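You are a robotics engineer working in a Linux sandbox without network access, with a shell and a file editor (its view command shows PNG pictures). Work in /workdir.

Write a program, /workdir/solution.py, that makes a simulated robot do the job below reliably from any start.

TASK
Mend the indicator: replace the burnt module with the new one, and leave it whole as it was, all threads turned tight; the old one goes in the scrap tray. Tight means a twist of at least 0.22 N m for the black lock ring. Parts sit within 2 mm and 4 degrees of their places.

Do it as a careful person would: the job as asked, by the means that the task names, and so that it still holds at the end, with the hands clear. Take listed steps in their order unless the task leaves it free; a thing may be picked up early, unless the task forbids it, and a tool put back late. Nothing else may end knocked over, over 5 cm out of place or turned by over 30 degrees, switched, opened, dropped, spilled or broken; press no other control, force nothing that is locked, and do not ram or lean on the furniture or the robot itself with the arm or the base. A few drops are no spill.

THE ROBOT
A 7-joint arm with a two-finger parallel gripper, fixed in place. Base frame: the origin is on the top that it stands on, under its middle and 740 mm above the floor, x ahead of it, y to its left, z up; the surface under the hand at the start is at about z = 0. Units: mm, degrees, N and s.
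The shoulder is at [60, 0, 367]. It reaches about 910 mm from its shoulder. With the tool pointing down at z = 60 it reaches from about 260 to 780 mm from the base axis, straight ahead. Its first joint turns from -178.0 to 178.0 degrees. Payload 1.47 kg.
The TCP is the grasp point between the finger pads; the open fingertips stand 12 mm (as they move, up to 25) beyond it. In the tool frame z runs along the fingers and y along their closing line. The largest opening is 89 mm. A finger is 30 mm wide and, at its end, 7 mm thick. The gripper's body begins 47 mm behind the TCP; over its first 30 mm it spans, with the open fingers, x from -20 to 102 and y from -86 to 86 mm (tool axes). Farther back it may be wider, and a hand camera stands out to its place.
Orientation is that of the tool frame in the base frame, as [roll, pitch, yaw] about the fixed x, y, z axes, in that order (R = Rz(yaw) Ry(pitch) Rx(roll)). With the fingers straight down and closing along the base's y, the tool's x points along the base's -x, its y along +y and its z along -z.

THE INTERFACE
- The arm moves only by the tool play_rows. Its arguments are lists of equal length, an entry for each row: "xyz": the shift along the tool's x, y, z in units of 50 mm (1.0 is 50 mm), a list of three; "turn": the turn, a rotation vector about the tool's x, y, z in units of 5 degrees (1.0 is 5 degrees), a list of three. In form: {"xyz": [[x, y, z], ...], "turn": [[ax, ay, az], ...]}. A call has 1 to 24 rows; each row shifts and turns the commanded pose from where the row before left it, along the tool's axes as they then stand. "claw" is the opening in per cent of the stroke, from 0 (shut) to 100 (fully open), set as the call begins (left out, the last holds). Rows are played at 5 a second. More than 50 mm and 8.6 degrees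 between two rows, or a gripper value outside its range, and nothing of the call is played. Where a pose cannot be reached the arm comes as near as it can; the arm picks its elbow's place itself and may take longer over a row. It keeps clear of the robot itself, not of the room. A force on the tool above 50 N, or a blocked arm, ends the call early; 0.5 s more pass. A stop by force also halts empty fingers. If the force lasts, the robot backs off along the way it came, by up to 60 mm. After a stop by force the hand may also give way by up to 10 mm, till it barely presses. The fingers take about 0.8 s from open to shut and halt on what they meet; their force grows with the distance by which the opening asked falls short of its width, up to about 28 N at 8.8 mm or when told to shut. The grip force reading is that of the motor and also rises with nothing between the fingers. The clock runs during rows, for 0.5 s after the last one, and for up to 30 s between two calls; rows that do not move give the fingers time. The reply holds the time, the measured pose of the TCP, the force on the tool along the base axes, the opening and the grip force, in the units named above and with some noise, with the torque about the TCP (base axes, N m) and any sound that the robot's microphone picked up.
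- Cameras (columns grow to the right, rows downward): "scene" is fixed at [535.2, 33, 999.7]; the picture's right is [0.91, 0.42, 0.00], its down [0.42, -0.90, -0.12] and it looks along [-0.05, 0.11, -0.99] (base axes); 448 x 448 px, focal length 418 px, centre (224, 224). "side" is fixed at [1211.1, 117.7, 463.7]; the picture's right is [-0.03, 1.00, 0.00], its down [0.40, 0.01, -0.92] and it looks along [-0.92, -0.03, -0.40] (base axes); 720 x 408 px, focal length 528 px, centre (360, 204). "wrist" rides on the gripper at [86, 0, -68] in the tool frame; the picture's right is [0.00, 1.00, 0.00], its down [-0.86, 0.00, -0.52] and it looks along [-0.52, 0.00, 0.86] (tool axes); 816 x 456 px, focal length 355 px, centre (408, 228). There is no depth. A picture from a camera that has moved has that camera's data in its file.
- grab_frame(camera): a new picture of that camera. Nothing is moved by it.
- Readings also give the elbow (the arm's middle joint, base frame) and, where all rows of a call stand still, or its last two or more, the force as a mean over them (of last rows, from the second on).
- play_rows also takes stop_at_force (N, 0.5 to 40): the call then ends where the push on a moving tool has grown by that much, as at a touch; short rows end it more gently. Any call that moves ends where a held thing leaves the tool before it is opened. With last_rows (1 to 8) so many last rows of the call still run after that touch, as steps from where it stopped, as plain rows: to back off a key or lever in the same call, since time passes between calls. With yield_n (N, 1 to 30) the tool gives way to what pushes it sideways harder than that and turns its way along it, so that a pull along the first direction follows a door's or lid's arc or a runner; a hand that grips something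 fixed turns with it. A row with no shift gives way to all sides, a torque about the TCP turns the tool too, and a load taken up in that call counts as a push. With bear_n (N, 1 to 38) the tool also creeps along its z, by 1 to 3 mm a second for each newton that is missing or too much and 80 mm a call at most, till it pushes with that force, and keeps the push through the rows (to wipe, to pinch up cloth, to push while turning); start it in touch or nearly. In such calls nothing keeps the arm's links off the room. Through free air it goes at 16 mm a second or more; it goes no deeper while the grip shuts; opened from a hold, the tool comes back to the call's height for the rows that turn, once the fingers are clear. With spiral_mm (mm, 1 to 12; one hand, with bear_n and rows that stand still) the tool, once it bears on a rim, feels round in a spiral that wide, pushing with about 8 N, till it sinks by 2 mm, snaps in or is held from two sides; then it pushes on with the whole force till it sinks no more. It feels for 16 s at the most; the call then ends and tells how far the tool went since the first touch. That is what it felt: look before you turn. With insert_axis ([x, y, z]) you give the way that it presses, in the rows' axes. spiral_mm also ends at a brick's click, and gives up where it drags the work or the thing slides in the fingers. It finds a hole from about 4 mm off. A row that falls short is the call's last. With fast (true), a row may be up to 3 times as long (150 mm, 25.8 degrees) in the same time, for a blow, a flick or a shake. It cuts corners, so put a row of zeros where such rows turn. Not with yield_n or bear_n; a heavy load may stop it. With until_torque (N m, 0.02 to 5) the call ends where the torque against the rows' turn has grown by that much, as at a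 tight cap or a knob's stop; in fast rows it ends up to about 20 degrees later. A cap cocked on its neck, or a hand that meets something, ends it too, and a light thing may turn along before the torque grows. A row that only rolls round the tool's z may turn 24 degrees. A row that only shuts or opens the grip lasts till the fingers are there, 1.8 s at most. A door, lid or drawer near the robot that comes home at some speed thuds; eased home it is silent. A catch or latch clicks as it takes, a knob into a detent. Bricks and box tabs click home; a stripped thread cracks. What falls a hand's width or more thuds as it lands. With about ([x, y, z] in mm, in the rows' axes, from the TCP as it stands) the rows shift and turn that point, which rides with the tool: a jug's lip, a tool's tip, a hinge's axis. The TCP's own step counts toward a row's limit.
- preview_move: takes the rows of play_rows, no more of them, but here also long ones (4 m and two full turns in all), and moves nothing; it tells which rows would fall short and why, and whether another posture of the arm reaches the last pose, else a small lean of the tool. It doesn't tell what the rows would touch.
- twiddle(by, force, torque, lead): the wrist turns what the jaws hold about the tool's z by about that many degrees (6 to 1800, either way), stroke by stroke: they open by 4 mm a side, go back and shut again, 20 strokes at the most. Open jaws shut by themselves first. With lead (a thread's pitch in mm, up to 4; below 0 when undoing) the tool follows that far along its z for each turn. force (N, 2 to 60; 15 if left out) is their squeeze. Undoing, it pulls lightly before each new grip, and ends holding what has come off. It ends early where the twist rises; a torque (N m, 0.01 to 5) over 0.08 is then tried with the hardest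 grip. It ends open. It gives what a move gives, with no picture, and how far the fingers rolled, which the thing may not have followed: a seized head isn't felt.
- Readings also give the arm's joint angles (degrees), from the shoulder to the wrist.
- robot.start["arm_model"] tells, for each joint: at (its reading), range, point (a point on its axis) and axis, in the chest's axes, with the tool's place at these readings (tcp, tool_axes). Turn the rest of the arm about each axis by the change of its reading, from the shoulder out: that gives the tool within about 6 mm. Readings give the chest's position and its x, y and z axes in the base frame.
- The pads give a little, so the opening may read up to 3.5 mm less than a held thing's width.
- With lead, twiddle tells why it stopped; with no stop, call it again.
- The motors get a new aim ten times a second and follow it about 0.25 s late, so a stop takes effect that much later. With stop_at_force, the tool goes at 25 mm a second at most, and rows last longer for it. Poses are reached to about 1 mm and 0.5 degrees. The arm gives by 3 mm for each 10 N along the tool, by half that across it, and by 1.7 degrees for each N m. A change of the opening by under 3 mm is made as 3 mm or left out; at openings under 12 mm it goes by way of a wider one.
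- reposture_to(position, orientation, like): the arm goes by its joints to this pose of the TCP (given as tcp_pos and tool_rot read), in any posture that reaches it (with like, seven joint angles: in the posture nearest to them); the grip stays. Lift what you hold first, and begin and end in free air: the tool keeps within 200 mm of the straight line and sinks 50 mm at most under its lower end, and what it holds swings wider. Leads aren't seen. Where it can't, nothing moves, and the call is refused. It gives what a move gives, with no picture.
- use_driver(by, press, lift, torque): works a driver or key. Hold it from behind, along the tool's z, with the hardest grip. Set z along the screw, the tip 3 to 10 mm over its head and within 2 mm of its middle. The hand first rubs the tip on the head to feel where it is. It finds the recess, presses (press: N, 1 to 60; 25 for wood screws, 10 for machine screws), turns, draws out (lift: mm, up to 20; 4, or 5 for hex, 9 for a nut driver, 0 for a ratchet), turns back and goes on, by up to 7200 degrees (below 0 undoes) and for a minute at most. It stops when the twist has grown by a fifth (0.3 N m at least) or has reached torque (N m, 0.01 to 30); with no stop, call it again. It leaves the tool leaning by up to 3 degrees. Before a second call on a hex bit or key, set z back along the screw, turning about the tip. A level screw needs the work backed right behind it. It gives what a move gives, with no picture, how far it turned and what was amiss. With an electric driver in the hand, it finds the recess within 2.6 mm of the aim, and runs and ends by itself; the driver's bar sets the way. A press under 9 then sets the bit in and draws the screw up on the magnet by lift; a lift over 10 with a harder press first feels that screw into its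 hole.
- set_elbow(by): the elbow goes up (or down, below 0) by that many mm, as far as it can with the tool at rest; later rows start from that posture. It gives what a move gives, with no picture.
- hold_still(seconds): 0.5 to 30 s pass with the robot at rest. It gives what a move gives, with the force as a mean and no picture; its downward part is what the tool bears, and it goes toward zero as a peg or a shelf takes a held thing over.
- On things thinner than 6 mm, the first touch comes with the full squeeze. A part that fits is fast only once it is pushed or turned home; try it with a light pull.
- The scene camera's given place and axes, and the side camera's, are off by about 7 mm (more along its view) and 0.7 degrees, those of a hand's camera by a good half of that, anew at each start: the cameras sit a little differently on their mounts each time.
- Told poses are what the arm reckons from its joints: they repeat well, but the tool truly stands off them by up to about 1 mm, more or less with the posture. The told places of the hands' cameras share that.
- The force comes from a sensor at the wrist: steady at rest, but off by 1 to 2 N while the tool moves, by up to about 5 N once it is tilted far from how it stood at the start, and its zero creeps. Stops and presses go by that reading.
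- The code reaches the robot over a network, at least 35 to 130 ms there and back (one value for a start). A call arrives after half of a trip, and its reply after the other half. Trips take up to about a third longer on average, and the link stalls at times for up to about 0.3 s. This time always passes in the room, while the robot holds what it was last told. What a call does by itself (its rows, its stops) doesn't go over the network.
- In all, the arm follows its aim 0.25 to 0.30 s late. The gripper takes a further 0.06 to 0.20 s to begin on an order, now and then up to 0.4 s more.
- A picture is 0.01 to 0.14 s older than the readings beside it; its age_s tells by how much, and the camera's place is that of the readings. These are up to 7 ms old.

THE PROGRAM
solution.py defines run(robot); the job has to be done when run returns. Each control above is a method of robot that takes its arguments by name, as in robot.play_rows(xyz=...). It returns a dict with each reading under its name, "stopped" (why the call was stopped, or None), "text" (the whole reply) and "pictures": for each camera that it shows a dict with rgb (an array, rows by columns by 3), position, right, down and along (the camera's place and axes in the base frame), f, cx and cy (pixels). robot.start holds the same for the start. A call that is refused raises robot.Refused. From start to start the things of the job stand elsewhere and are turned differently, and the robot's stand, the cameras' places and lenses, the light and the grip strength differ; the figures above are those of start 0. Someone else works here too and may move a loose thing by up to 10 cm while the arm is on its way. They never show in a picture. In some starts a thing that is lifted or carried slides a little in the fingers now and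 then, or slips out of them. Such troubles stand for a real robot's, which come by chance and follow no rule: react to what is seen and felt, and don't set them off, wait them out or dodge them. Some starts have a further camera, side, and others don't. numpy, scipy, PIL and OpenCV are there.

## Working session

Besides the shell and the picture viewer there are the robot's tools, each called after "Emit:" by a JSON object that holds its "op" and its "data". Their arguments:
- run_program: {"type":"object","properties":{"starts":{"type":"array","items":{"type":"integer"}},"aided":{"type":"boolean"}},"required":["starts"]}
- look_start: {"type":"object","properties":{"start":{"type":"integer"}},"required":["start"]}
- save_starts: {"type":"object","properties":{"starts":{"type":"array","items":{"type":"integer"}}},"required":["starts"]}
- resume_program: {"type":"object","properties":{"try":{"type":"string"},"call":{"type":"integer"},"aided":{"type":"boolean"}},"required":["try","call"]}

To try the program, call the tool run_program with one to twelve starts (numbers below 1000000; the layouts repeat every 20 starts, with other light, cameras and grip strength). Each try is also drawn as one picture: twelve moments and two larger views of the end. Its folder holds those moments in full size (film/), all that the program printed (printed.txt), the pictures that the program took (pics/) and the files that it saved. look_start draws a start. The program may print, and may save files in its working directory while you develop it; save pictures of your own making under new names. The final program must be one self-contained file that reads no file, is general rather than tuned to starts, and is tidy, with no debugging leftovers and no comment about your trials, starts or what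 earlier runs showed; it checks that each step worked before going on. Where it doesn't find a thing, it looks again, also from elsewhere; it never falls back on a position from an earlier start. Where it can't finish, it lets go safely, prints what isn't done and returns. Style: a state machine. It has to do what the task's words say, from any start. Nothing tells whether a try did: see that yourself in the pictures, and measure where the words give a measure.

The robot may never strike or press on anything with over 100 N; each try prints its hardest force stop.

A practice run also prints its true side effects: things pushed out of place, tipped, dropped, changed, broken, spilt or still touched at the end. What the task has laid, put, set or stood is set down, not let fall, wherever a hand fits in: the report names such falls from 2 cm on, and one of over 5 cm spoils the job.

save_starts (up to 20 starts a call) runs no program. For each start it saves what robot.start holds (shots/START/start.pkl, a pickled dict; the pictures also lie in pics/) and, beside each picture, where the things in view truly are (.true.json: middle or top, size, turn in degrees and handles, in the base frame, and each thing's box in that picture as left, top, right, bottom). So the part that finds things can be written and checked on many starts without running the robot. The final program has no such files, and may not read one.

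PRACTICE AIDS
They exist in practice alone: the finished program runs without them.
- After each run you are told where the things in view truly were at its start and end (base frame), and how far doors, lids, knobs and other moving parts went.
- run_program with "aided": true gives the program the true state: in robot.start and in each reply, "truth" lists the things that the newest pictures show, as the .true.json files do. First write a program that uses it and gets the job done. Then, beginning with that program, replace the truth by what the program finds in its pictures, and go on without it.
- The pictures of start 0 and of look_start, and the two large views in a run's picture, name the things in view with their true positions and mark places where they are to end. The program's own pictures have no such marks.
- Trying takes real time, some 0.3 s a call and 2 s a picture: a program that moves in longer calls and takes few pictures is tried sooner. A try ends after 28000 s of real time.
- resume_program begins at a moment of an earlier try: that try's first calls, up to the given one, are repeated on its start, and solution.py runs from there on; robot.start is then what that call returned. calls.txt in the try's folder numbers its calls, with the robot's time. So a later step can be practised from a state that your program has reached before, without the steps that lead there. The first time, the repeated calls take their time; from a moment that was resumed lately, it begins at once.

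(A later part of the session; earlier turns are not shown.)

View /tmp/a.png

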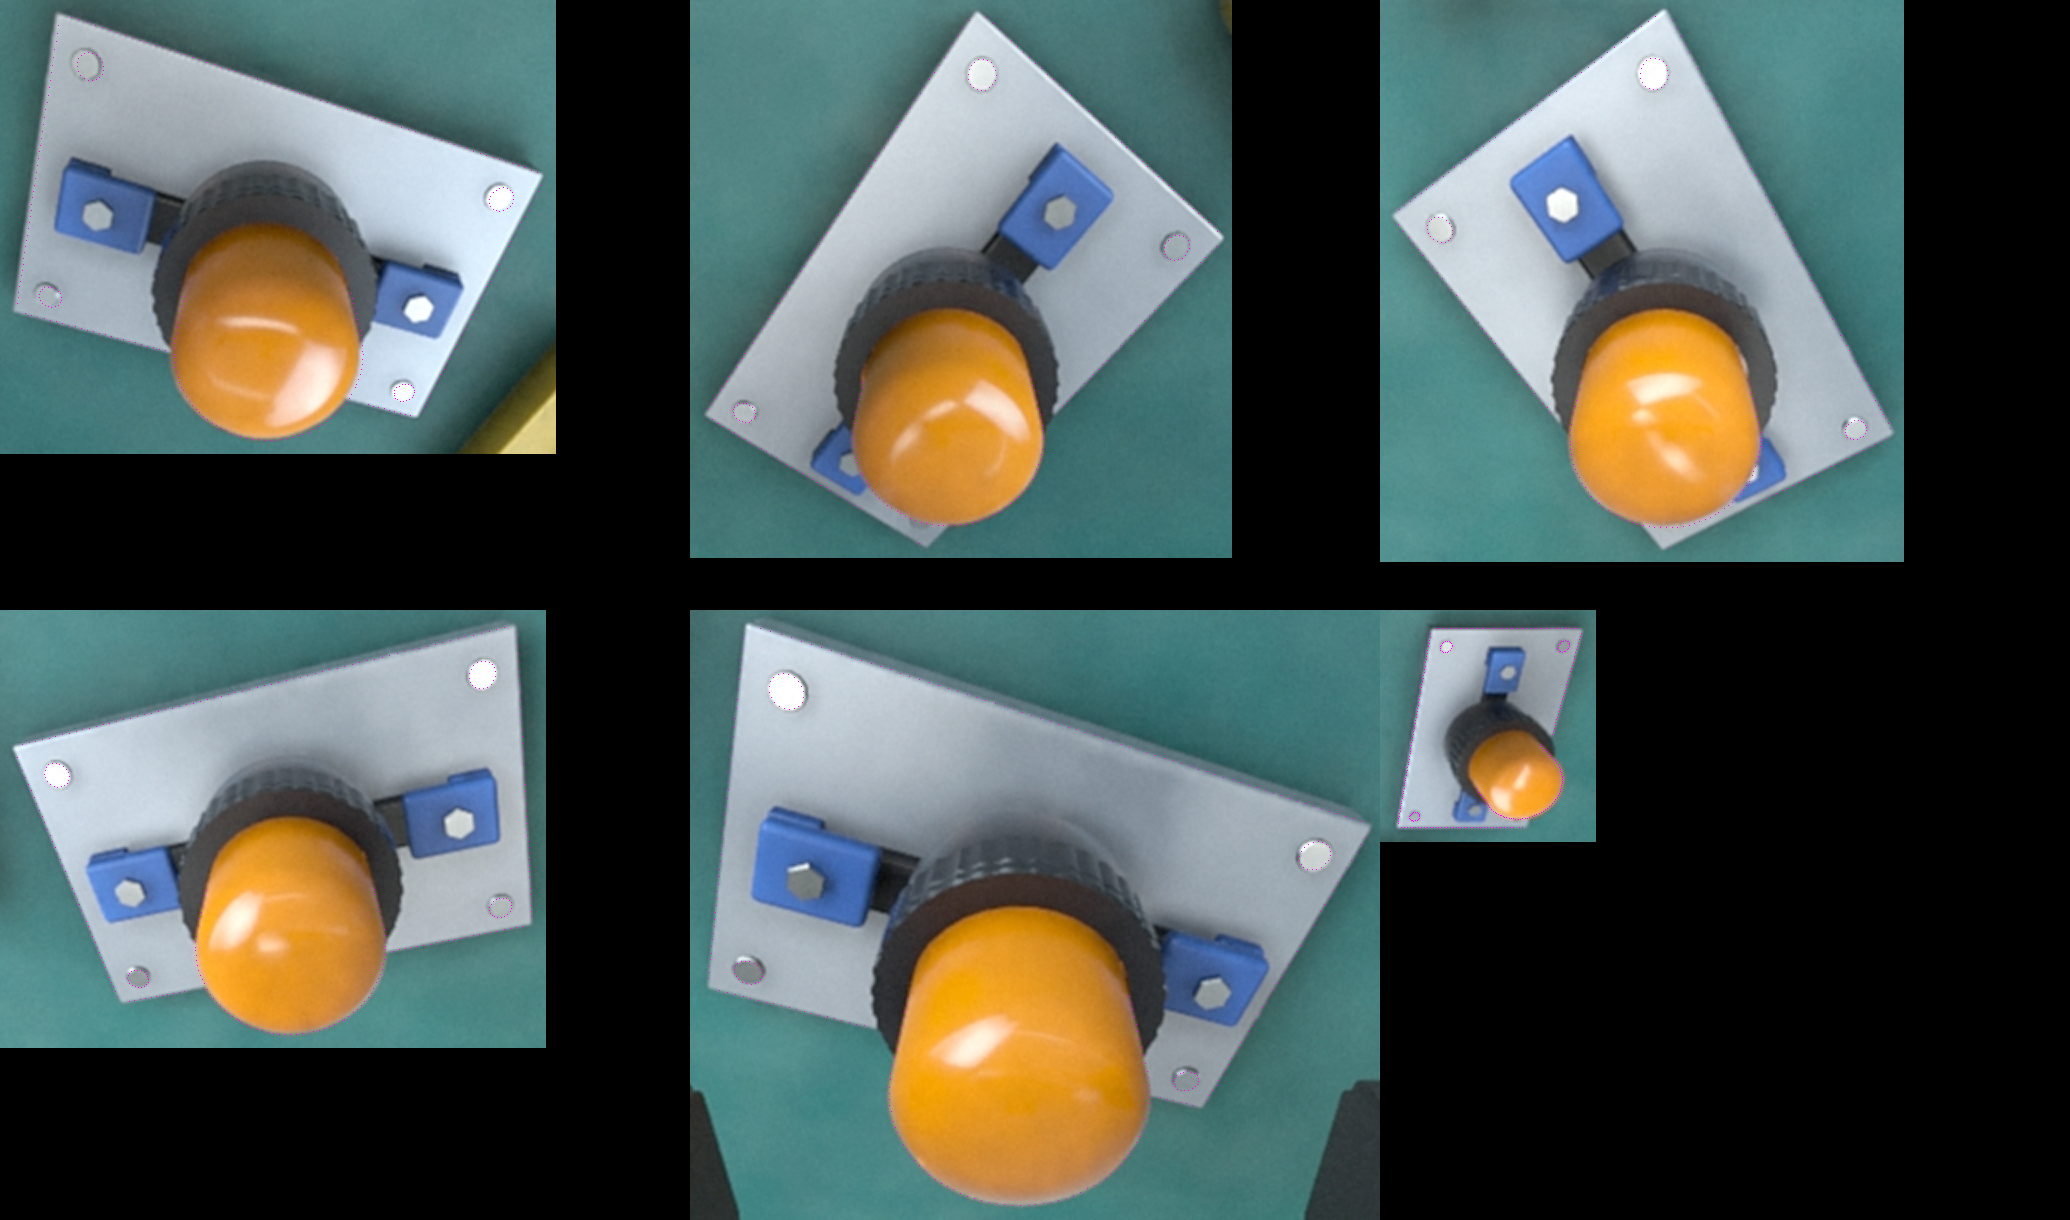

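```bash
cd /workdir && ls -la . src dev && cat src/a_arm.py
```

```text
.:
total 48
drwxr-xr-x  8 agent agent 4096 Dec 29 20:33 .
drwxr-xr-x 22 root  root  4096 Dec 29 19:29 ..
drwxr-xr-x  2 agent agent 4096 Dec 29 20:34 dev
drwxr-xr-x  2 agent agent 4096 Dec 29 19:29 pics
drwxr-xr-x 16 agent agent 4096 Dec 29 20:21 runs
drwxr-xr-x 22 agent agent 4096 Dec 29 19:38 shots
-rw-r--r--  1 agent agent 6834 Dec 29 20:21 solution.py
drwxr-xr-x  2 agent agent 4096 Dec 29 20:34 src
drwxr-xr-x  3 agent agent 4096 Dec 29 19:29 start0
-rw-r--r--  1 agent agent  486 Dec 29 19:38 summ.py

dev:
total 44
drwxr-xr-x 2 agent agent 4096 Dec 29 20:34 .
drwxr-xr-x 8 agent agent 4096 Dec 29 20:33 ..
-rw-r--r-- 1 agent agent 4705 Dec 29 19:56 base.py
-rw-r--r-- 1 agent agent  596 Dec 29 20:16 exp_common.py
-rw-r--r-- 1 agent agent  587 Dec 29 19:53 geo.py
-rw-r--r-- 1 agent agent  888 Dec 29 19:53 kin.py
-rw-r--r-- 1 agent agent 1612 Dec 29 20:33 lib.py
-rw-r--r-- 1 agent agent  739 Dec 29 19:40 mont.py
-rw-r--r-- 1 agent agent  830 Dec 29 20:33 t1.py
-rw-r--r-- 1 agent agent 2316 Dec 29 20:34 t2.py

src:
total 28
drwxr-xr-x 2 agent agent 4096 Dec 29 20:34 .
drwxr-xr-x 8 agent agent 4096 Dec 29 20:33 ..
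-rw-r--r-- 1 agent agent 5054 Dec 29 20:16 a_arm.py
-rw-r--r-- 1 agent agent 5955 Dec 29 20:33 b_view.py
-rw-r--r-- 1 agent agent 4069 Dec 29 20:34 c_shape.py
import numpy as np
import cv2
from scipy import ndimage
from scipy.spatial.transform import Rotation

SHOULDER = np.array([60.0, 0.0, 367.0])
STROKE = 89.0
UP = np.array([0.0, 0.0, 1.0])


class Trouble(Exception):
    """A step did not work; the state machine may try it again."""


class Dropped(Trouble):
    """The held part has left the fingers."""


def wrap(angle):
    return (angle + 180.0) % 360.0 - 180.0


def at(xy, z):
    return np.array([xy[0], xy[1], z], float)


def radial(pos):
    """Direction, in degrees, from the shoulder's axis to a place."""
    return float(np.degrees(np.arctan2(pos[1] - SHOULDER[1], pos[0] - SHOULDER[0])))


def attitude(heading, pitch=0.0):
    """Tool axes with a level closing line; the camera lies towards heading, pitch raises it."""
    return Rotation.from_euler('ZYX', [heading, -pitch, 180.0], degrees=True).as_matrix()


def fingertip(width):
    """How far the fingertips stand beyond the TCP at an opening."""
    return float(np.interp(width, [22, 32, 40, 48, 58, 70, 89], [25.6, 25.2, 24.6, 23.5, 21.8, 19.0, 12.5]))


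class Arm:
    """Moves in base coordinates, always reckoned from the measured pose."""

    def __init__(self, robot):
        self.robot = robot
        self.read(robot.start)

    def read(self, reply):
        self.reply = reply
        self.pos = np.array(reply['tcp_pos'], float)
        self.rot = Rotation.from_euler('xyz', reply['tool_rot'], degrees=True).as_matrix()
        self.pitch, self.heading = -reply['tool_rot'][1], reply['tool_rot'][2]
        self.width = reply['grip_width']
        self.force = np.array(reply['ft_force'], float)
        self.twist = reply['wrist_torque'][2]
        self.joints = np.array(reply['joint angles'], float)
        return reply

    def route(self, goals, step, turn_step=7.5):
        """Poses through the goals (pos, heading, pitch); the wrist never rolls through its dead zone."""
        poses = [(self.pos, self.heading, self.pitch)]
        for pos, heading, pitch in goals:
            p0, h0, t0 = poses[-1]
            swing = wrap(radial(pos) - radial(p0)) + wrap(heading - radial(pos)) - wrap(h0 - radial(p0))
            count = int(max(1, np.ceil(np.linalg.norm(pos - p0) / step),
                            np.ceil(np.hypot(swing, pitch - t0) / turn_step)))
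            poses += [(p0 + s * (pos - p0), h0 + s * swing, t0 + s * (pitch - t0))
                      for s in np.arange(1, count + 1) / count]
        return poses[1:]

    def rows(self, poses):
        pos, rot, xyz, turn = self.pos, self.rot, [], []
        for p, heading, pitch in poses:
            r = attitude(heading, pitch)
            xyz.append((rot.T @ (p - pos) / 50.0).tolist())
            turn.append((Rotation.from_matrix(rot.T @ r).as_rotvec(degrees=True) / 5.0).tolist())
            pos, rot = p, r
        return xyz, turn

    def play(self, xyz, turn, **options):
        """Plays rows; tells whether a stop that was asked for ended them."""
        for first in range(0, len(xyz), 24):
            reply = self.read(self.robot.play_rows(xyz=xyz[first:first + 24], turn=turn[first:first + 24], **options))
            stop = reply['stopped']
            if not stop:
                continue
            if 'left the tool' in stop:
                raise Dropped(stop)
            if 'asked' in stop or 'spiral_mm' in options:
                return True
            raise Trouble(stop)
        return False

    def move(self, pos, heading=None, pitch=0.0, step=35.0, **options):
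        heading = self.heading if heading is None else heading
        return self.play(*self.rows(self.route([(np.asarray(pos, float), heading, pitch)], step)), **options)

    def settle(self, pos, heading=None, pitch=0.0, within=0.35):
        """Corrects the pose until the TCP reads right across the table."""
        heading = self.heading if heading is None else heading
        for _ in range(6):
            miss = self.pos - pos
            if np.hypot(miss[0], miss[1]) < within and abs(miss[2]) < 2.5 * within \
                    and abs(wrap(self.heading - heading)) < 1.0 and abs(self.pitch - pitch) < 1.0:
                return
            self.move(pos, heading, pitch, step=20.0)

    def feel(self, shift, force, step=2.0):
        """Goes straight by shift until the tool is pushed back with force; tells whether it was."""
        count = int(np.ceil(np.linalg.norm(shift) / step))
        row = (self.rot.T @ np.asarray(shift, float) / count / 50.0).tolist()
        return self.play([row] * count, [[0, 0, 0]] * count, stop_at_force=force)

    def screw(self, angle, lead=0.0, step=20.0, **options):
        """Rolls about the tool's z (clockwise from above), advancing by lead for each turn."""
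        count = int(np.ceil(abs(angle) / step))
        part = angle / count
        return self.play([[0, 0, lead * part / 360.0 / 50.0]] * count, [[0, 0, part / 5.0]] * count, **options)

    def grip(self, width):
        self.play([[0, 0, 0]], [[0, 0, 0]], claw=float(np.clip(100.0 * width / STROKE, 0.0, 100.0)))
```

```bash
cd /workdir && cat src/b_view.py src/c_shape.py dev/lib.py dev/exp_common.py dev/t2.py
```

```text
class View:
    """One picture with its camera; mount is the hand camera's correction (shift, turn) in its own axes."""

    def __init__(self, picture, mount=None, arm=None):
        self.rgb = np.asarray(picture['rgb'], np.float32)
        self.tone = cv2.GaussianBlur(np.sqrt(self.rgb + 12.0), (0, 0), 0.7)
        self.f, self.middle = picture['f'], np.array([picture['cx'], picture['cy']]) - 0.5
        self.told = np.array(picture['position'], float), np.array([picture[k] for k in ('right', 'down', 'along')])
        self.hand = None if arm is None else (arm.pos, arm.rot, arm.width)
        self.remount(np.zeros(6) if mount is None else mount)

    def remount(self, mount):
        self.eye = self.told[0] + mount[:3] @ self.told[1]
        self.axes = Rotation.from_rotvec(mount[3:], degrees=True).as_matrix() @ self.told[1]

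    def project(self, points):
        local = (points - self.eye) @ self.axes.T
        return self.middle + self.f * local[..., :2] / np.maximum(local[..., 2:], 1e-3)

    def cast(self, pixels, z):
        """Where the rays through pixels meet the level z."""
        flat = (np.asarray(pixels, float) - self.middle) / self.f
        rays = flat @ self.axes[:2] + self.axes[2]
        return self.eye + rays * (z - self.eye[2]) / np.minimum(rays[..., 2:], -1e-3)

    def sample(self, image, pixels):
        rows = pixels.reshape(-1, pixels.shape[-2], 2).astype(np.float32)
        values = cv2.remap(image, rows, None, cv2.INTER_LINEAR, borderMode=cv2.BORDER_REPLICATE)
        return values.reshape(pixels.shape[:-1] + image.shape[2:])

    def sees(self, points, margin=3.0):
        """Which points lie in the picture and are not behind a finger."""
        pixels = self.project(points)
        seen = np.all((pixels > margin) & (pixels < np.array(self.rgb.shape[1::-1]) - 1 - margin), axis=-1)
        if self.hand is not None:
            pos, rot, width = self.hand
            eye, local = (self.eye - pos) @ rot, (points - pos) @ rot
            tip = fingertip(width)
            for side in (-1.0, 1.0):
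                for half, thick, back in ((16.5, 9.5, -1.5), (18.0, 15.0, 14.0), (20.0, 40.0, 38.0)):
                    low = np.array([-half, min(side * (width / 2 - 0.3), side * (width / 2 + thick)), tip - 90.0])
                    high = np.array([half, max(side * (width / 2 - 0.3), side * (width / 2 + thick)), tip - back])
                    seen &= ~crosses_box(eye, local, low, high)
        return seen

    def edges(self, points, tangents, reach):
        """For points of a model line: its normals in the picture, the offset of the nearest edge, and its strength."""
        pixels = self.project(points)
        along = self.project(points + 0.1 * tangents) - pixels
        along /= np.linalg.norm(along, axis=1, keepdims=True) + 1e-9
        normals = along[:, ::-1] * [1.0, -1.0]
        steps = np.arange(-np.ceil(2 * reach) - 2, np.ceil(2 * reach) + 3) / 2.0
        line = pixels[:, None] + steps[:, None] * normals[:, None]
        colour = sum(self.sample(self.tone, line + s * along[:, None]) for s in (-1.2, 0.0, 1.2)) / 3.0
        slope = np.linalg.norm(colour[:, 2:] - colour[:, :-2], axis=2)
        before, peak, after = slope[:, :-2], slope[:, 1:-1], slope[:, 2:]
        merit = (peak >= before) * (peak > after) * np.sqrt(np.minimum(peak, 2.5)) * np.exp(-(steps[2:-2] / reach) ** 2)
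        pick = np.arange(len(points)), merit.argmax(axis=1)
        bend = np.minimum(before[pick] - 2 * peak[pick] + after[pick], -1e-6)
        offsets = steps[2:-2][pick[1]] + 0.25 * np.clip((before[pick] - after[pick]) / bend, -1, 1)
        return pixels + offsets[:, None] * normals, normals, offsets, peak[pick] * (merit[pick] > 0)


def crosses_box(eye, points, low, high):
    """Which lines of sight from eye to points pass through a box."""
    way = points - eye
    way = np.where(np.abs(way) < 1e-9, 1e-9, way)
    first, second = (low - eye) / way, (high - eye) / way
    enter, leave = np.minimum(first, second).max(axis=-1), np.maximum(first, second).min(axis=-1)
    return (enter < leave) & (enter < 1.0) & (leave > 0.0)


def firmness(strength):
    """Between 0 for the picture's grain and 1 for a clear edge."""
    return np.clip((strength - 0.12) / 0.45, 0.0, 1.0)


def align(views, lines, place, start, spread, reaches):
    """Fits parameters so that model lines lie on the edges of the views.

    lines(values, view) gives the visible model points and tangents in the model's own frame;
    place(values, view, points) gives those points in the base frame. spread is the prior's width."""
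    values, spread = np.array(start, float), np.array(spread, float)
    for reach in reaches:
        matches = []
        for view in views:
            points, tangents = lines(values, view)
            if len(points) < 8:
                continue
            world = place(values, view, points)
            found, normals, _, strength = view.edges(world, place(values, view, points + tangents) - world, reach)
            matches.append((view, points, found, normals, firmness(strength)))
        if not matches:
            break

        def misses(trial):
            return np.concatenate([((view.project(place(trial, view, points)) - found) * normals).sum(axis=1)
                                   for view, points, found, normals, _ in matches])

        trust = np.concatenate([match[4] for match in matches])
        miss = misses(values)
        slope = np.stack([(misses(values + 0.01 * unit) - miss) / 0.01 for unit in np.eye(len(values))], axis=1)
        step = np.zeros(len(values))
        for _ in range(4):
            weight = trust / (1.0 + ((miss + slope @ step) / (0.3 * reach)) ** 2) ** 2
            step = -np.linalg.solve(slope.T @ (weight[:, None] * slope) + np.diag(spread ** -2),
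                                    slope.T @ (weight * miss) + (values - start) / spread ** 2)
        values = values + step
    return values


class Shape:
    """A round part, given by its cross-section: (radius, height) corners, anticlockwise, from its foot."""

    def __init__(self, section, marks=()):
        self.corners = np.array(section, float)
        self.radius, self.height = self.corners.max(axis=0)
        self.corners[:, 1] -= self.height / 2
        self.marks = [(r, np.sign(z - self.height / 2) * self.height / 2) for r, z in marks]
        sides = np.roll(self.corners, -1, axis=0) - self.corners
        self.normals = sides[:, ::-1] * [1.0, -1.0] / np.linalg.norm(sides, axis=1, keepdims=True)
        self.solid = np.zeros((int(self.height * 8) + 17, int(self.radius * 8) + 9), np.uint8)
        cv2.fillPoly(self.solid, [np.round((self.corners + [0, self.height / 2 + 1]) * 8).astype(np.int32)], 1)

    def contains(self, points):
        col = np.minimum(np.hypot(points[..., 0], points[..., 1]) * 8 + 0.5, self.solid.shape[1] - 1)
        row = np.clip((points[..., 2] + self.height / 2 + 1) * 8 + 0.5, 0, self.solid.shape[0] - 1)
        return self.solid[row.astype(int), col.astype(int)] > 0

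    def hides(self, eye, points, skip=0.0):
        """Which points the part hides from eye, both in the part's frame."""
        way = eye - points
        way /= np.linalg.norm(way, axis=1, keepdims=True)
        size = np.hypot(self.radius, self.height / 2)
        nearest = -(points * way).sum(axis=1, keepdims=True)
        depth = np.maximum(nearest + np.linspace(-size, size, 48), skip)
        return self.contains(points[:, None] + depth[..., None] * way[:, None]).any(axis=1)

    def lines(self, eye, spacing=1.3):
        """Outline, rims and marks as seen from eye: points and tangents in the part's frame."""
        away, bearing = np.hypot(eye[0], eye[1]) + 1e-6, np.arctan2(eye[1], eye[0])
        found = []

        def add(r, z, angle, tangent, normal):
            r, z, angle = np.broadcast_arrays(r, z, angle + bearing)
            out = np.stack([np.cos(angle), np.sin(angle), 0 * angle], axis=1)
            points = r[:, None] * out + z[:, None] * UP
            way = np.cross(UP, out) if tangent is None else tangent[0] * out + tangent[1] * UP
            found.append((points, way, points + 0.35 * (normal[0] * out + normal[1] * UP)))

        for k, (r, z) in enumerate(self.corners):
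            before, after = self.normals[k - 1], self.normals[k]
            if r > 0 and before[0] * after[1] - before[1] * after[0] > 0:
                angle = np.linspace(-np.pi, np.pi, int(2 * np.pi * r / spacing), endpoint=False)
                facing = [n[0] * (away * np.cos(angle) - r) + n[1] * (eye[2] - z) > 0 for n in (before, after)]
                keep = facing[0] | facing[1] if before @ after < 0.8 else facing[0] ^ facing[1]
                add(r, z, angle[keep], None, before + after)
            end = self.corners[(k + 1) % len(self.corners)]
            if after[0] > 0.01:
                cosine = (r - after[1] * (eye[2] - z) / after[0]) / away
                if abs(cosine) < 1:
                    side = end - (r, z)
                    sight = np.sqrt(max(1 - (side[1] * eye[2]) ** 2 / (side @ side) / (eye @ eye), 0.0))
                    count = max(1, int(np.linalg.norm(side) * sight / spacing))
                    s = (np.arange(count) + 0.5) / count
                    for angle in (np.arccos(cosine), -np.arccos(cosine)):
                        add(r + s * side[0], z + s * side[1], angle, side / np.linalg.norm(side), after)
        for r, z in self.marks:
            if (eye[2] - z) * z > 0:
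                add(r, z, np.linspace(-np.pi, np.pi, int(2 * np.pi * r / spacing), endpoint=False), None, (0, np.sign(z)))
        points, tangents, lifted = (np.concatenate(column) for column in zip(*found))
        seen = ~self.hides(eye, lifted)
        return points[seen], tangents[seen]


def frame(axis):
    """Some axes whose z is axis."""
    side = np.cross([0.0, 1.0, 0.0] if abs(axis[1]) < 0.9 else [1.0, 0.0, 0.0], axis)
    side /= np.linalg.norm(side)
    return np.stack([side, np.cross(axis, side), axis], axis=1)
import glob, json, sys, os, pickle, time
for f in sorted(glob.glob('/workdir/src/*.py')): exec(compile(open(f).read(), f, 'exec'))
def pic(path):
    c=json.load(open(path.replace('.png','.json')))
    c={k:(np.array(v) if isinstance(v,list) else v) for k,v in c.items()}
    c['rgb']=cv2.cvtColor(cv2.imread(path),cv2.COLOR_BGR2RGB); return c
class FakeArm:
    def __init__(s, p, width=88.8):
        right,down,along=p['right'],p['down'],p['along']
        x=-0.519*along-0.855*down; z=0.855*along-0.519*down
        s.rot=np.stack([x,right,z],1); s.pos=p['position']-s.rot@np.array([86.4,0,-67.9]); s.width=width
def wview(path, width=88.8, mount=None):
    p=pic(path); v=View(p, mount, FakeArm(p,width)); v.path=path; return v
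def overlay(v, P, box=None, k=3, col=(255,0,255), im=None, pad=25, gamma=.8):
    uv=v.project(P)
    if box is None: box=(int(max(0,uv[:,0].min()-pad)),int(max(0,uv[:,1].min()-pad)),int(uv[:,0].max()+pad),int(uv[:,1].max()+pad))
    if im is None: im=cv2.resize((255*(v.rgb[box[1]:box[3],box[0]:box[2]]/255)**gamma).astype(np.uint8),None,fx=k,fy=k,interpolation=cv2.INTER_CUBIC)
    for u in ((uv-box[:2]+.5)*k-.5): cv2.circle(im,(int(round(u[0])),int(round(u[1]))),0 if k<3 else 1,col,-1)
    return im
def sheet(ims, cols, path='/tmp/a.png'):
    w=max(i.shape[1] for i in ims); h=max(i.shape[0] for i in ims); M=np.zeros((h*((len(ims)+cols-1)//cols),w*min(cols,len(ims)),3),np.uint8)
    for k,i in enumerate(ims): M[k//cols*h:k//cols*h+i.shape[0],k%cols*w:k%cols*w+i.shape[1]]=i
    cv2.imwrite(path,M[...,::-1])
np.set_printoptions(precision=2,suppress=True,linewidth=160)

def things(r): return {t['name']: t for t in r.get('truth', [])}
NAMES = dict(ring='black lock ring', dome='amber dome', diff='white diffuser', refl='reflector cup', burnt='burnt module', new='new module')
def tru(a, key, cam='wrist'):
    t = things(a.robot.grab_frame(camera=cam)).get(NAMES[key])
    return t and (t['centre'], t['tilt'], t['yaw'])
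def line(a):
    r = a.reply
    return f"p {r['tcp_pos']} h {r['tool_rot'][2]} F {r['ft_force']} Tz {r['wrist_torque'][2]} w {r['grip_width']} {(r['stopped'] or '')[:200]} {[ (k,v) for k,v in r.items() if 'sound' in k or 'heard' in k] or ''}"
exec(open('/workdir/dev/lib.py').read())
def dome(R=21,cr=10,cz=10,F=24.5,ft=3,H=43):
    a=np.radians(np.linspace(0,90,8))
    return Shape([(19,0),(F,0),(F,ft),(R,ft)]+[(R-cr+cr*np.cos(t),H-cz+cz*np.sin(t)) for t in a]+[(0,H),(0,H-2),(12,H-2),(19,H-10)])
def rect(a,b,z,sp=2.):
    P=[];T=[]
    for g in (-1,1):
        s=np.arange(-a+3,a-2.9,sp); P.append(np.c_[s,0*s+g*b,0*s+z]); T.append(np.tile([1.,0,0],(len(s),1)))
        s=np.arange(-b+3,b-2.9,sp); P.append(np.c_[0*s+g*a,s,0*s+z]); T.append(np.tile([0,1.,0],(len(s),1)))
    return np.vstack(P),np.vstack(T)
def circ(c,r,n=20):
    a=np.linspace(0,2*np.pi,n,endpoint=False); return np.c_[c[0]+r*np.cos(a),c[1]+r*np.sin(a),0*a+c[2]],np.c_[-np.sin(a),np.cos(a),0*a]
fs=sorted(glob.glob('/workdir/runs/010_start10/pics/*_wrist.png'))
views=[wview(f) for f in fs[:6]]
block=Shape([(0,0),(30,0),(30,52),(22,52),(22,88),(0,88)])
D0=dome()
# values: mount6, x,y,yaw, plate a,b,z, bolt x,y,z,r, dome scale r, dome dz
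def lines(v,view):
    view.remount(v[:6]); eye=view.eye-at(v[6:8],0)
    P,T=rect(70,45,12); K=[np.zeros(len(P))]; Ps=[P];Ts=[T]
    for sx in (-1,1):
        for sy in (-1,1):
            p,t=circ((sx*61,sy*36,14),4); Ps.append(p);Ts.append(t);K.append(np.ones(len(p)))
    P=np.vstack(Ps);T=np.vstack(Ts);K=np.concatenate(K)
    k=~block.hides(eye-[0,0,44],P-[0,0,44]); P,T,K=P[k],T[k],K[k]
    p,t=D0.lines(eye-[0,0,65.5]); p=p+[0,0,65.5]; k=p[:,2]>56
    P=np.vstack([P,p[k]]);T=np.vstack([T,t[k]]);K=np.r_[K,2+0*p[k,0]]
    k=view.sees(P+at(v[6:8],0)); return np.c_[P,K][k],np.c_[T,0*K][k]
def place(v,view,Q):
    view.remount(v[:6]); P=Q[:,:3].copy(); K=Q[:,3]
    k=K==0; P[k]=P[k]*[v[9]/70,v[10]/45,v[11]/12]
    k=K==1; s=np.sign(P[k,:2]); P[k,:2]=s*v[12:14]+(P[k,:2]-s*[61,36])*v[15]/4; P[k,2]=v[14]
    k=K==2; P[k,:2]*=v[16]/21; P[k,2]+=v[17]
    return P@Rotation.from_euler('z',v[8],degrees=True).as_matrix().T+at(v[6:8],0)
s=np.array([0,0,0,0,0,0,500,20,0,70,45,12,61,36,14,4,21,0.]); sp=[5,5,5,.5,.5,.5,9,9,3,1e-3,1e-3,1e-3,1e-3,1e-3,1e-3,1e-3,1e-3,1e-3]
v=align(views,lines,place,s,sp,[16,16,12,12,8,8,6,4,4,3,3,2,2]); print(v)
sp=[5,5,5,.5,.5,.5,9,9,3,1,1,2,2,2,2,1,1,1]
v=align(views,lines,place,v,sp,[4,3,3,2,2,2,1.5,1.5,1.5]); print(v)
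sheet([overlay(w,place(v,w,lines(v,w)[0]),k=2,pad=8) for w in views[1:]+views[:1]],3)
```

View /workdir/start0/pics/000_wrist.png

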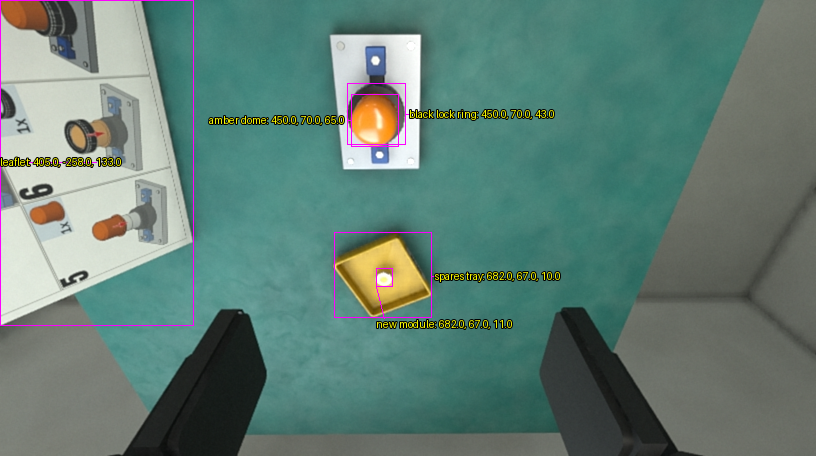

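View /workdir/start0/pics/000_scene.png

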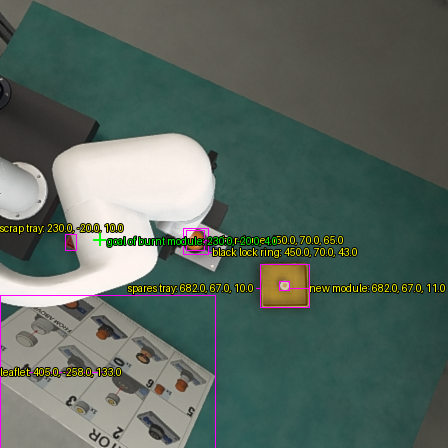

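```bash
cd /workdir && ls runs/* | head -120; cat solution.py | sed -n 110,200p; cat dev/mont.py; ls shots/0 shots/0/pics; cat shots/0/pics/*wrist.true.json | head -c 3000
```

```text
runs/002_start9:
calls.txt
film
film.png
pics
printed.txt
solution.py

runs/003_start0:
calls.txt
film
film.png
pics
printed.txt
solution.py

runs/004_start0:
calls.txt
film
film.png
pics
printed.txt
solution.py

runs/005_start0:
calls.txt
film
film.png
pics
printed.txt
solution.py

runs/006_start0:
calls.txt
film
film.png
pics
printed.txt
solution.py

runs/007_start0:
calls.txt
film
film.png
pics
printed.txt
solution.py

runs/008_start0:
calls.txt
film
film.png
pics
printed.txt
solution.py

runs/009_start10:
calls.txt
film
film.png
pics
printed.txt
solution.py

runs/009_start4:
calls.txt
film
film.png
pics
printed.txt
solution.py

runs/010_start10:
calls.txt
film
film.png
pics
printed.txt
solution.py

runs/011_start10:
calls.txt
film
film.png
pics
printed.txt
solution.py

runs/012_start10:
calls.txt
film
film.png
pics
printed.txt
solution.py

runs/013_start10:
calls.txt
film
film.png
pics
printed.txt
solution.py

runs/013_start23:
calls.txt
film
film.png
pics
printed.txt
solution.py
        """Goes straight by shift until the tool is pushed back with force; tells whether it was."""
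        count = int(np.ceil(np.linalg.norm(shift) / step))
        row = (self.rot.T @ np.asarray(shift, float) / count / 50.0).tolist()
        return self.play([row] * count, [[0, 0, 0]] * count, stop_at_force=force)

    def screw(self, angle, lead=0.0, step=20.0, **options):
        """Rolls about the tool's z (clockwise from above), advancing by lead for each turn."""
        count = int(np.ceil(abs(angle) / step))
        part = angle / count
        return self.play([[0, 0, lead * part / 360.0 / 50.0]] * count, [[0, 0, part / 5.0]] * count, **options)

    def grip(self, width):
        self.play([[0, 0, 0]], [[0, 0, 0]], claw=float(np.clip(100.0 * width / STROKE, 0.0, 100.0)))

def things(r): return {t['name']: t for t in r.get('truth', [])}
NAMES = dict(ring='black lock ring', dome='amber dome', diff='white diffuser', refl='reflector cup', burnt='burnt module', new='new module')
def tru(a, key, cam='wrist'):
    t = things(a.robot.grab_frame(camera=cam)).get(NAMES[key])
    return t and (t['centre'], t['tilt'], t['yaw'])
def line(a):
    r = a.reply
    return f"p {r['tcp_pos']} h {r['tool_rot'][2]} F {r['ft_force']} Tz {r['wrist_torque'][2]} w {r['grip_width']} {(r['stopped'] or '')[:200]} {[ (k,v) for k,v in r.items() if 'sound' in k or 'heard' in k] or ''}"

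def run(robot):
    a = Arm(robot); C = np.array(things(robot.start)['amber dome']['centre'][:2]); az = radial(C)
    a.read(robot.reposture_to(position=[C[0], C[1], 300], orientation=[180,0,az], like=[az,0,0,120,0,60,0]))
    a.move(at(C,100), az, claw=78); a.settle(at(C,100)); a.feel([0,0,-41.2], 6, 5)
    def take(h):
        a.grip(70); a.move(at(C,58.8), az+h); a.settle(at(C,58.8), within=.3); a.grip(0)
    def undo(h):
        take(h); y = tru(a,'ring')[2]; T = []
        for j in range(14): a.screw(-.6, step=.3); T.append(a.twist)
        print('   after regrip', y, 'undo', T, tru(a,'ring')[2]); a.screw(-30, 2, 10)
    undo(-20)
    for k, (tq, st) in enumerate(((0.3,1),(0.4,1),(0.5,1),(0.4,3),(0.15,10))):
        take(30+7*k); s = a.screw(72, 2, st, until_torque=tq); print('until', tq, st, line(a)); a.grip(70); print('   yaw', tru(a,'ring')[2])
        undo(-20+5*k)
    for k, tq in enumerate((0.3,0.4,0.5)):
        take(30+7*k); r = a.read(robot.twiddle(by=80, torque=tq, lead=2, force=30)); print('twiddle', tq, line(a), r['joint angles'], r['text'].split('\n')[-3:]); print('   yaw', tru(a,'ring')[2])
        undo(-20+5*k)
    a.grip(75); a.move(at(C,140))
import sys
from PIL import Image, ImageDraw
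# usage: mont.py out cols scale rot crop(l,t,r,b or -) files...
out,cols,scale,rot,crop=sys.argv[1],int(sys.argv[2]),float(sys.argv[3]),int(sys.argv[4]),sys.argv[5]
ims=[]
for f in sys.argv[6:]:
    im=Image.open(f).convert('RGB')
    if crop!='-': im=im.crop(tuple(map(int,crop.split(','))))
    if rot: im=im.rotate(rot,expand=True)
    im=im.resize((int(im.width*scale),int(im.height*scale)),Image.LANCZOS)
    ImageDraw.Draw(im).text((3,3),'/'.join(f.split('/')[-3::2]),fill=(255,255,0))
    ims.append(im)
w=max(i.width for i in ims);h=max(i.height for i in ims)
M=Image.new('RGB',(w*cols,h*((len(ims)+cols-1)//cols)))
for k,i in enumerate(ims): M.paste(i,(k%cols*w,k//cols*h))
M.save(out)
shots/0:
pics
start.pkl

shots/0/pics:
000_scene.json
000_scene.png
000_scene.true.json
000_side.json
000_side.png
000_side.true.json
000_wrist.json
000_wrist.png
000_wrist.true.json
{"time_s": 0.0, "things": [{"name": "new module", "centre": [682.0, 67.0, 11.0], "size": [22.0, 22.0, 14.0], "yaw": -154.0, "tilt": 0, "foot_top_z": [4.0, 18.0], "box": [376, 268, 392, 286]}, {"name": "amber dome", "centre": [450.0, 70.0, 65.0], "size": [49.0, 49.0, 43.0], "yaw": 180.0, "tilt": 0, "foot_top_z": [44.0, 87.0], "box": [351, 94, 398, 146]}, {"name": "black lock ring", "centre": [450.0, 70.0, 43.0], "size": [58.0, 58.0, 16.0], "yaw": 180.0, "tilt": 0, "foot_top_z": [35.0, 51.0], "box": [347, 83, 405, 144]}, {"name": "scrap", "top": [230.0, -20.0, 4.0], "size": [104.0, 94.0], "yaw": 180.0}, {"name": "spares tray", "centre": [682.0, 67.0, 10.0], "size": [110.0, 100.0, 20.0], "yaw": -154.0, "tilt": 0, "foot_top_z": [0.0, 20.0], "box": [334, 232, 431, 317]}, {"name": "scrap tray", "centre": [230.0, -20.0, 10.0], "size": [110.0, 100.0, 20.0], "yaw": 180.0, "tilt": 0, "foot_top_z": [0.0, 20.0]}, {"name":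 "leaflet", "centre": [405.0, -258.0, 133.0], "size": [420.0, 193.0, 265.0], "yaw": 172.0, "tilt": 0, "foot_top_z": [0.0, 265.0], "box": [0, 0, 193, 325]}]}
```

```bash
cd /workdir && for d in runs/*; do echo $d $(ls $d/pics/*wrist.png 2>/dev/null | wc -l); done; sed -n 118,200p runs/010_start10/solution.py; cat runs/010_start10/calls.txt | head -60
```

```text
runs/002_start9 14
runs/003_start0 5
runs/004_start0 4
runs/005_start0 9
runs/006_start0 12
runs/007_start0 38
runs/008_start0 1
runs/009_start10 16
runs/009_start4 6
runs/010_start10 74
runs/011_start10 14
runs/012_start10 3
runs/013_start10 27
runs/013_start23 27
    a.go((C[0], C[1], 100), Rs); a.look()
    down_to(a, 58.5, 6, 5)
    for k in range(10):
        r = robot.twiddle(by=-150, force=20, torque=0.6, lead=-2); print(brief(r)); a.r = r; a.sync()
        if r['grip_width'] < 60: break
    R2 = down(r['tool_rot'][2]); carry(a, (C[0], C[1], 130), R2, 8); carry(a, (C[0], C[1], 130), R, 8)
    tol(a, 'ring', C, R, 58, [(0,0),(0,1),(0,2),(1,0),(-1,0)])
    setdown(a, 'ring', C+[-90,130], R)
    grasp(a, 'dome', C, 44, R); tol(a, 'dome', C, R, 40, [(0,0),(0,1.5),(0,3),(1.5,0),(-1.5,0),(3,0)])
    setdown(a, 'dome', C+[0,130], R)
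    grasp(a, 'diff', C, 62, R); tol(a, 'diff', C, R, 12, [(0,0),(0,1),(0,2),(0,3),(1,0),(-1,0),(2,0)])
    setdown(a, 'diff', C+[80,130], R)
    grasp(a, 'refl', C, 44, R); tol(a, 'refl', C, R, 20, [(0,0),(0,1),(0,2),(0,3),(1,0),(-1,0),(2,0)])
    setdown(a, 'refl', C+[40,200], R)
    grasp(a, 'burnt', C, 44, R); tol(a, 'burnt', C, R, 12, [(0,0),(0,1),(0,2),(0,3),(1,0),(-1,0),(2,0)])
    setdown(a, 'burnt', C+[-40,200], R)
    a.claw(89,1)
    for z in (120, 75):
        a.go((C[0], C[1], z), R); a.look()
    p,Rt = aim_cam((C[0],C[1],44),120,az,-25); a.go(p,Rt); a.look()
    a.go((C[0], C[1]+160, 170), R); a.look()
1 3.8 s reposture_to
2 7.3 s play_rows
3 7.5 s grab_frame
4 10.0 s play_rows
5 10.1 s grab_frame
6 12.6 s play_rows
7 12.7 s grab_frame
8 15.3 s play_rows
9 15.5 s grab_frame
10 17.0 s play_rows
11 17.1 s grab_frame
12 19.6 s play_rows
13 30.7 s twiddle
14 51.9 s twiddle
15 70.9 s twiddle
16 89.1 s twiddle
17 106.7 s twiddle
18 132.4 s twiddle
19 134.7 s play_rows
20 139.6 s play_rows
21 142.1 s play_rows
22 143.6 s play_rows
23 144.5 s play_rows
24 144.6 s grab_frame
25 150.2 s play_rows
26 150.3 s grab_frame
27 152.2 s play_rows
28 153.8 s play_rows
29 154.6 s play_rows
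30 154.8 s grab_frame
31 160.3 s play_rows
32 160.5 s grab_frame
33 162.4 s play_rows
34 163.8 s play_rows
35 164.8 s play_rows
36 164.9 s grab_frame
37 168.2 s play_rows
38 168.3 s grab_frame
39 169.2 s play_rows
40 170.7 s play_rows
41 171.6 s play_rows
42 171.7 s grab_frame
43 177.3 s play_rows
44 177.4 s grab_frame
45 179.3 s play_rows
46 180.8 s play_rows
47 181.7 s play_rows
48 181.8 s grab_frame
49 185.2 s play_rows
50 185.3 s grab_frame
51 186.3 s play_rows
52 188.6 s play_rows
53 190.1 s play_rows
54 192.7 s play_rows
55 194.0 s play_rows
56 195.3 s play_rows
57 196.8 s play_rows
58 197.8 s play_rows
59 199.7 s play_rows
60 201.2 s play_rows
```

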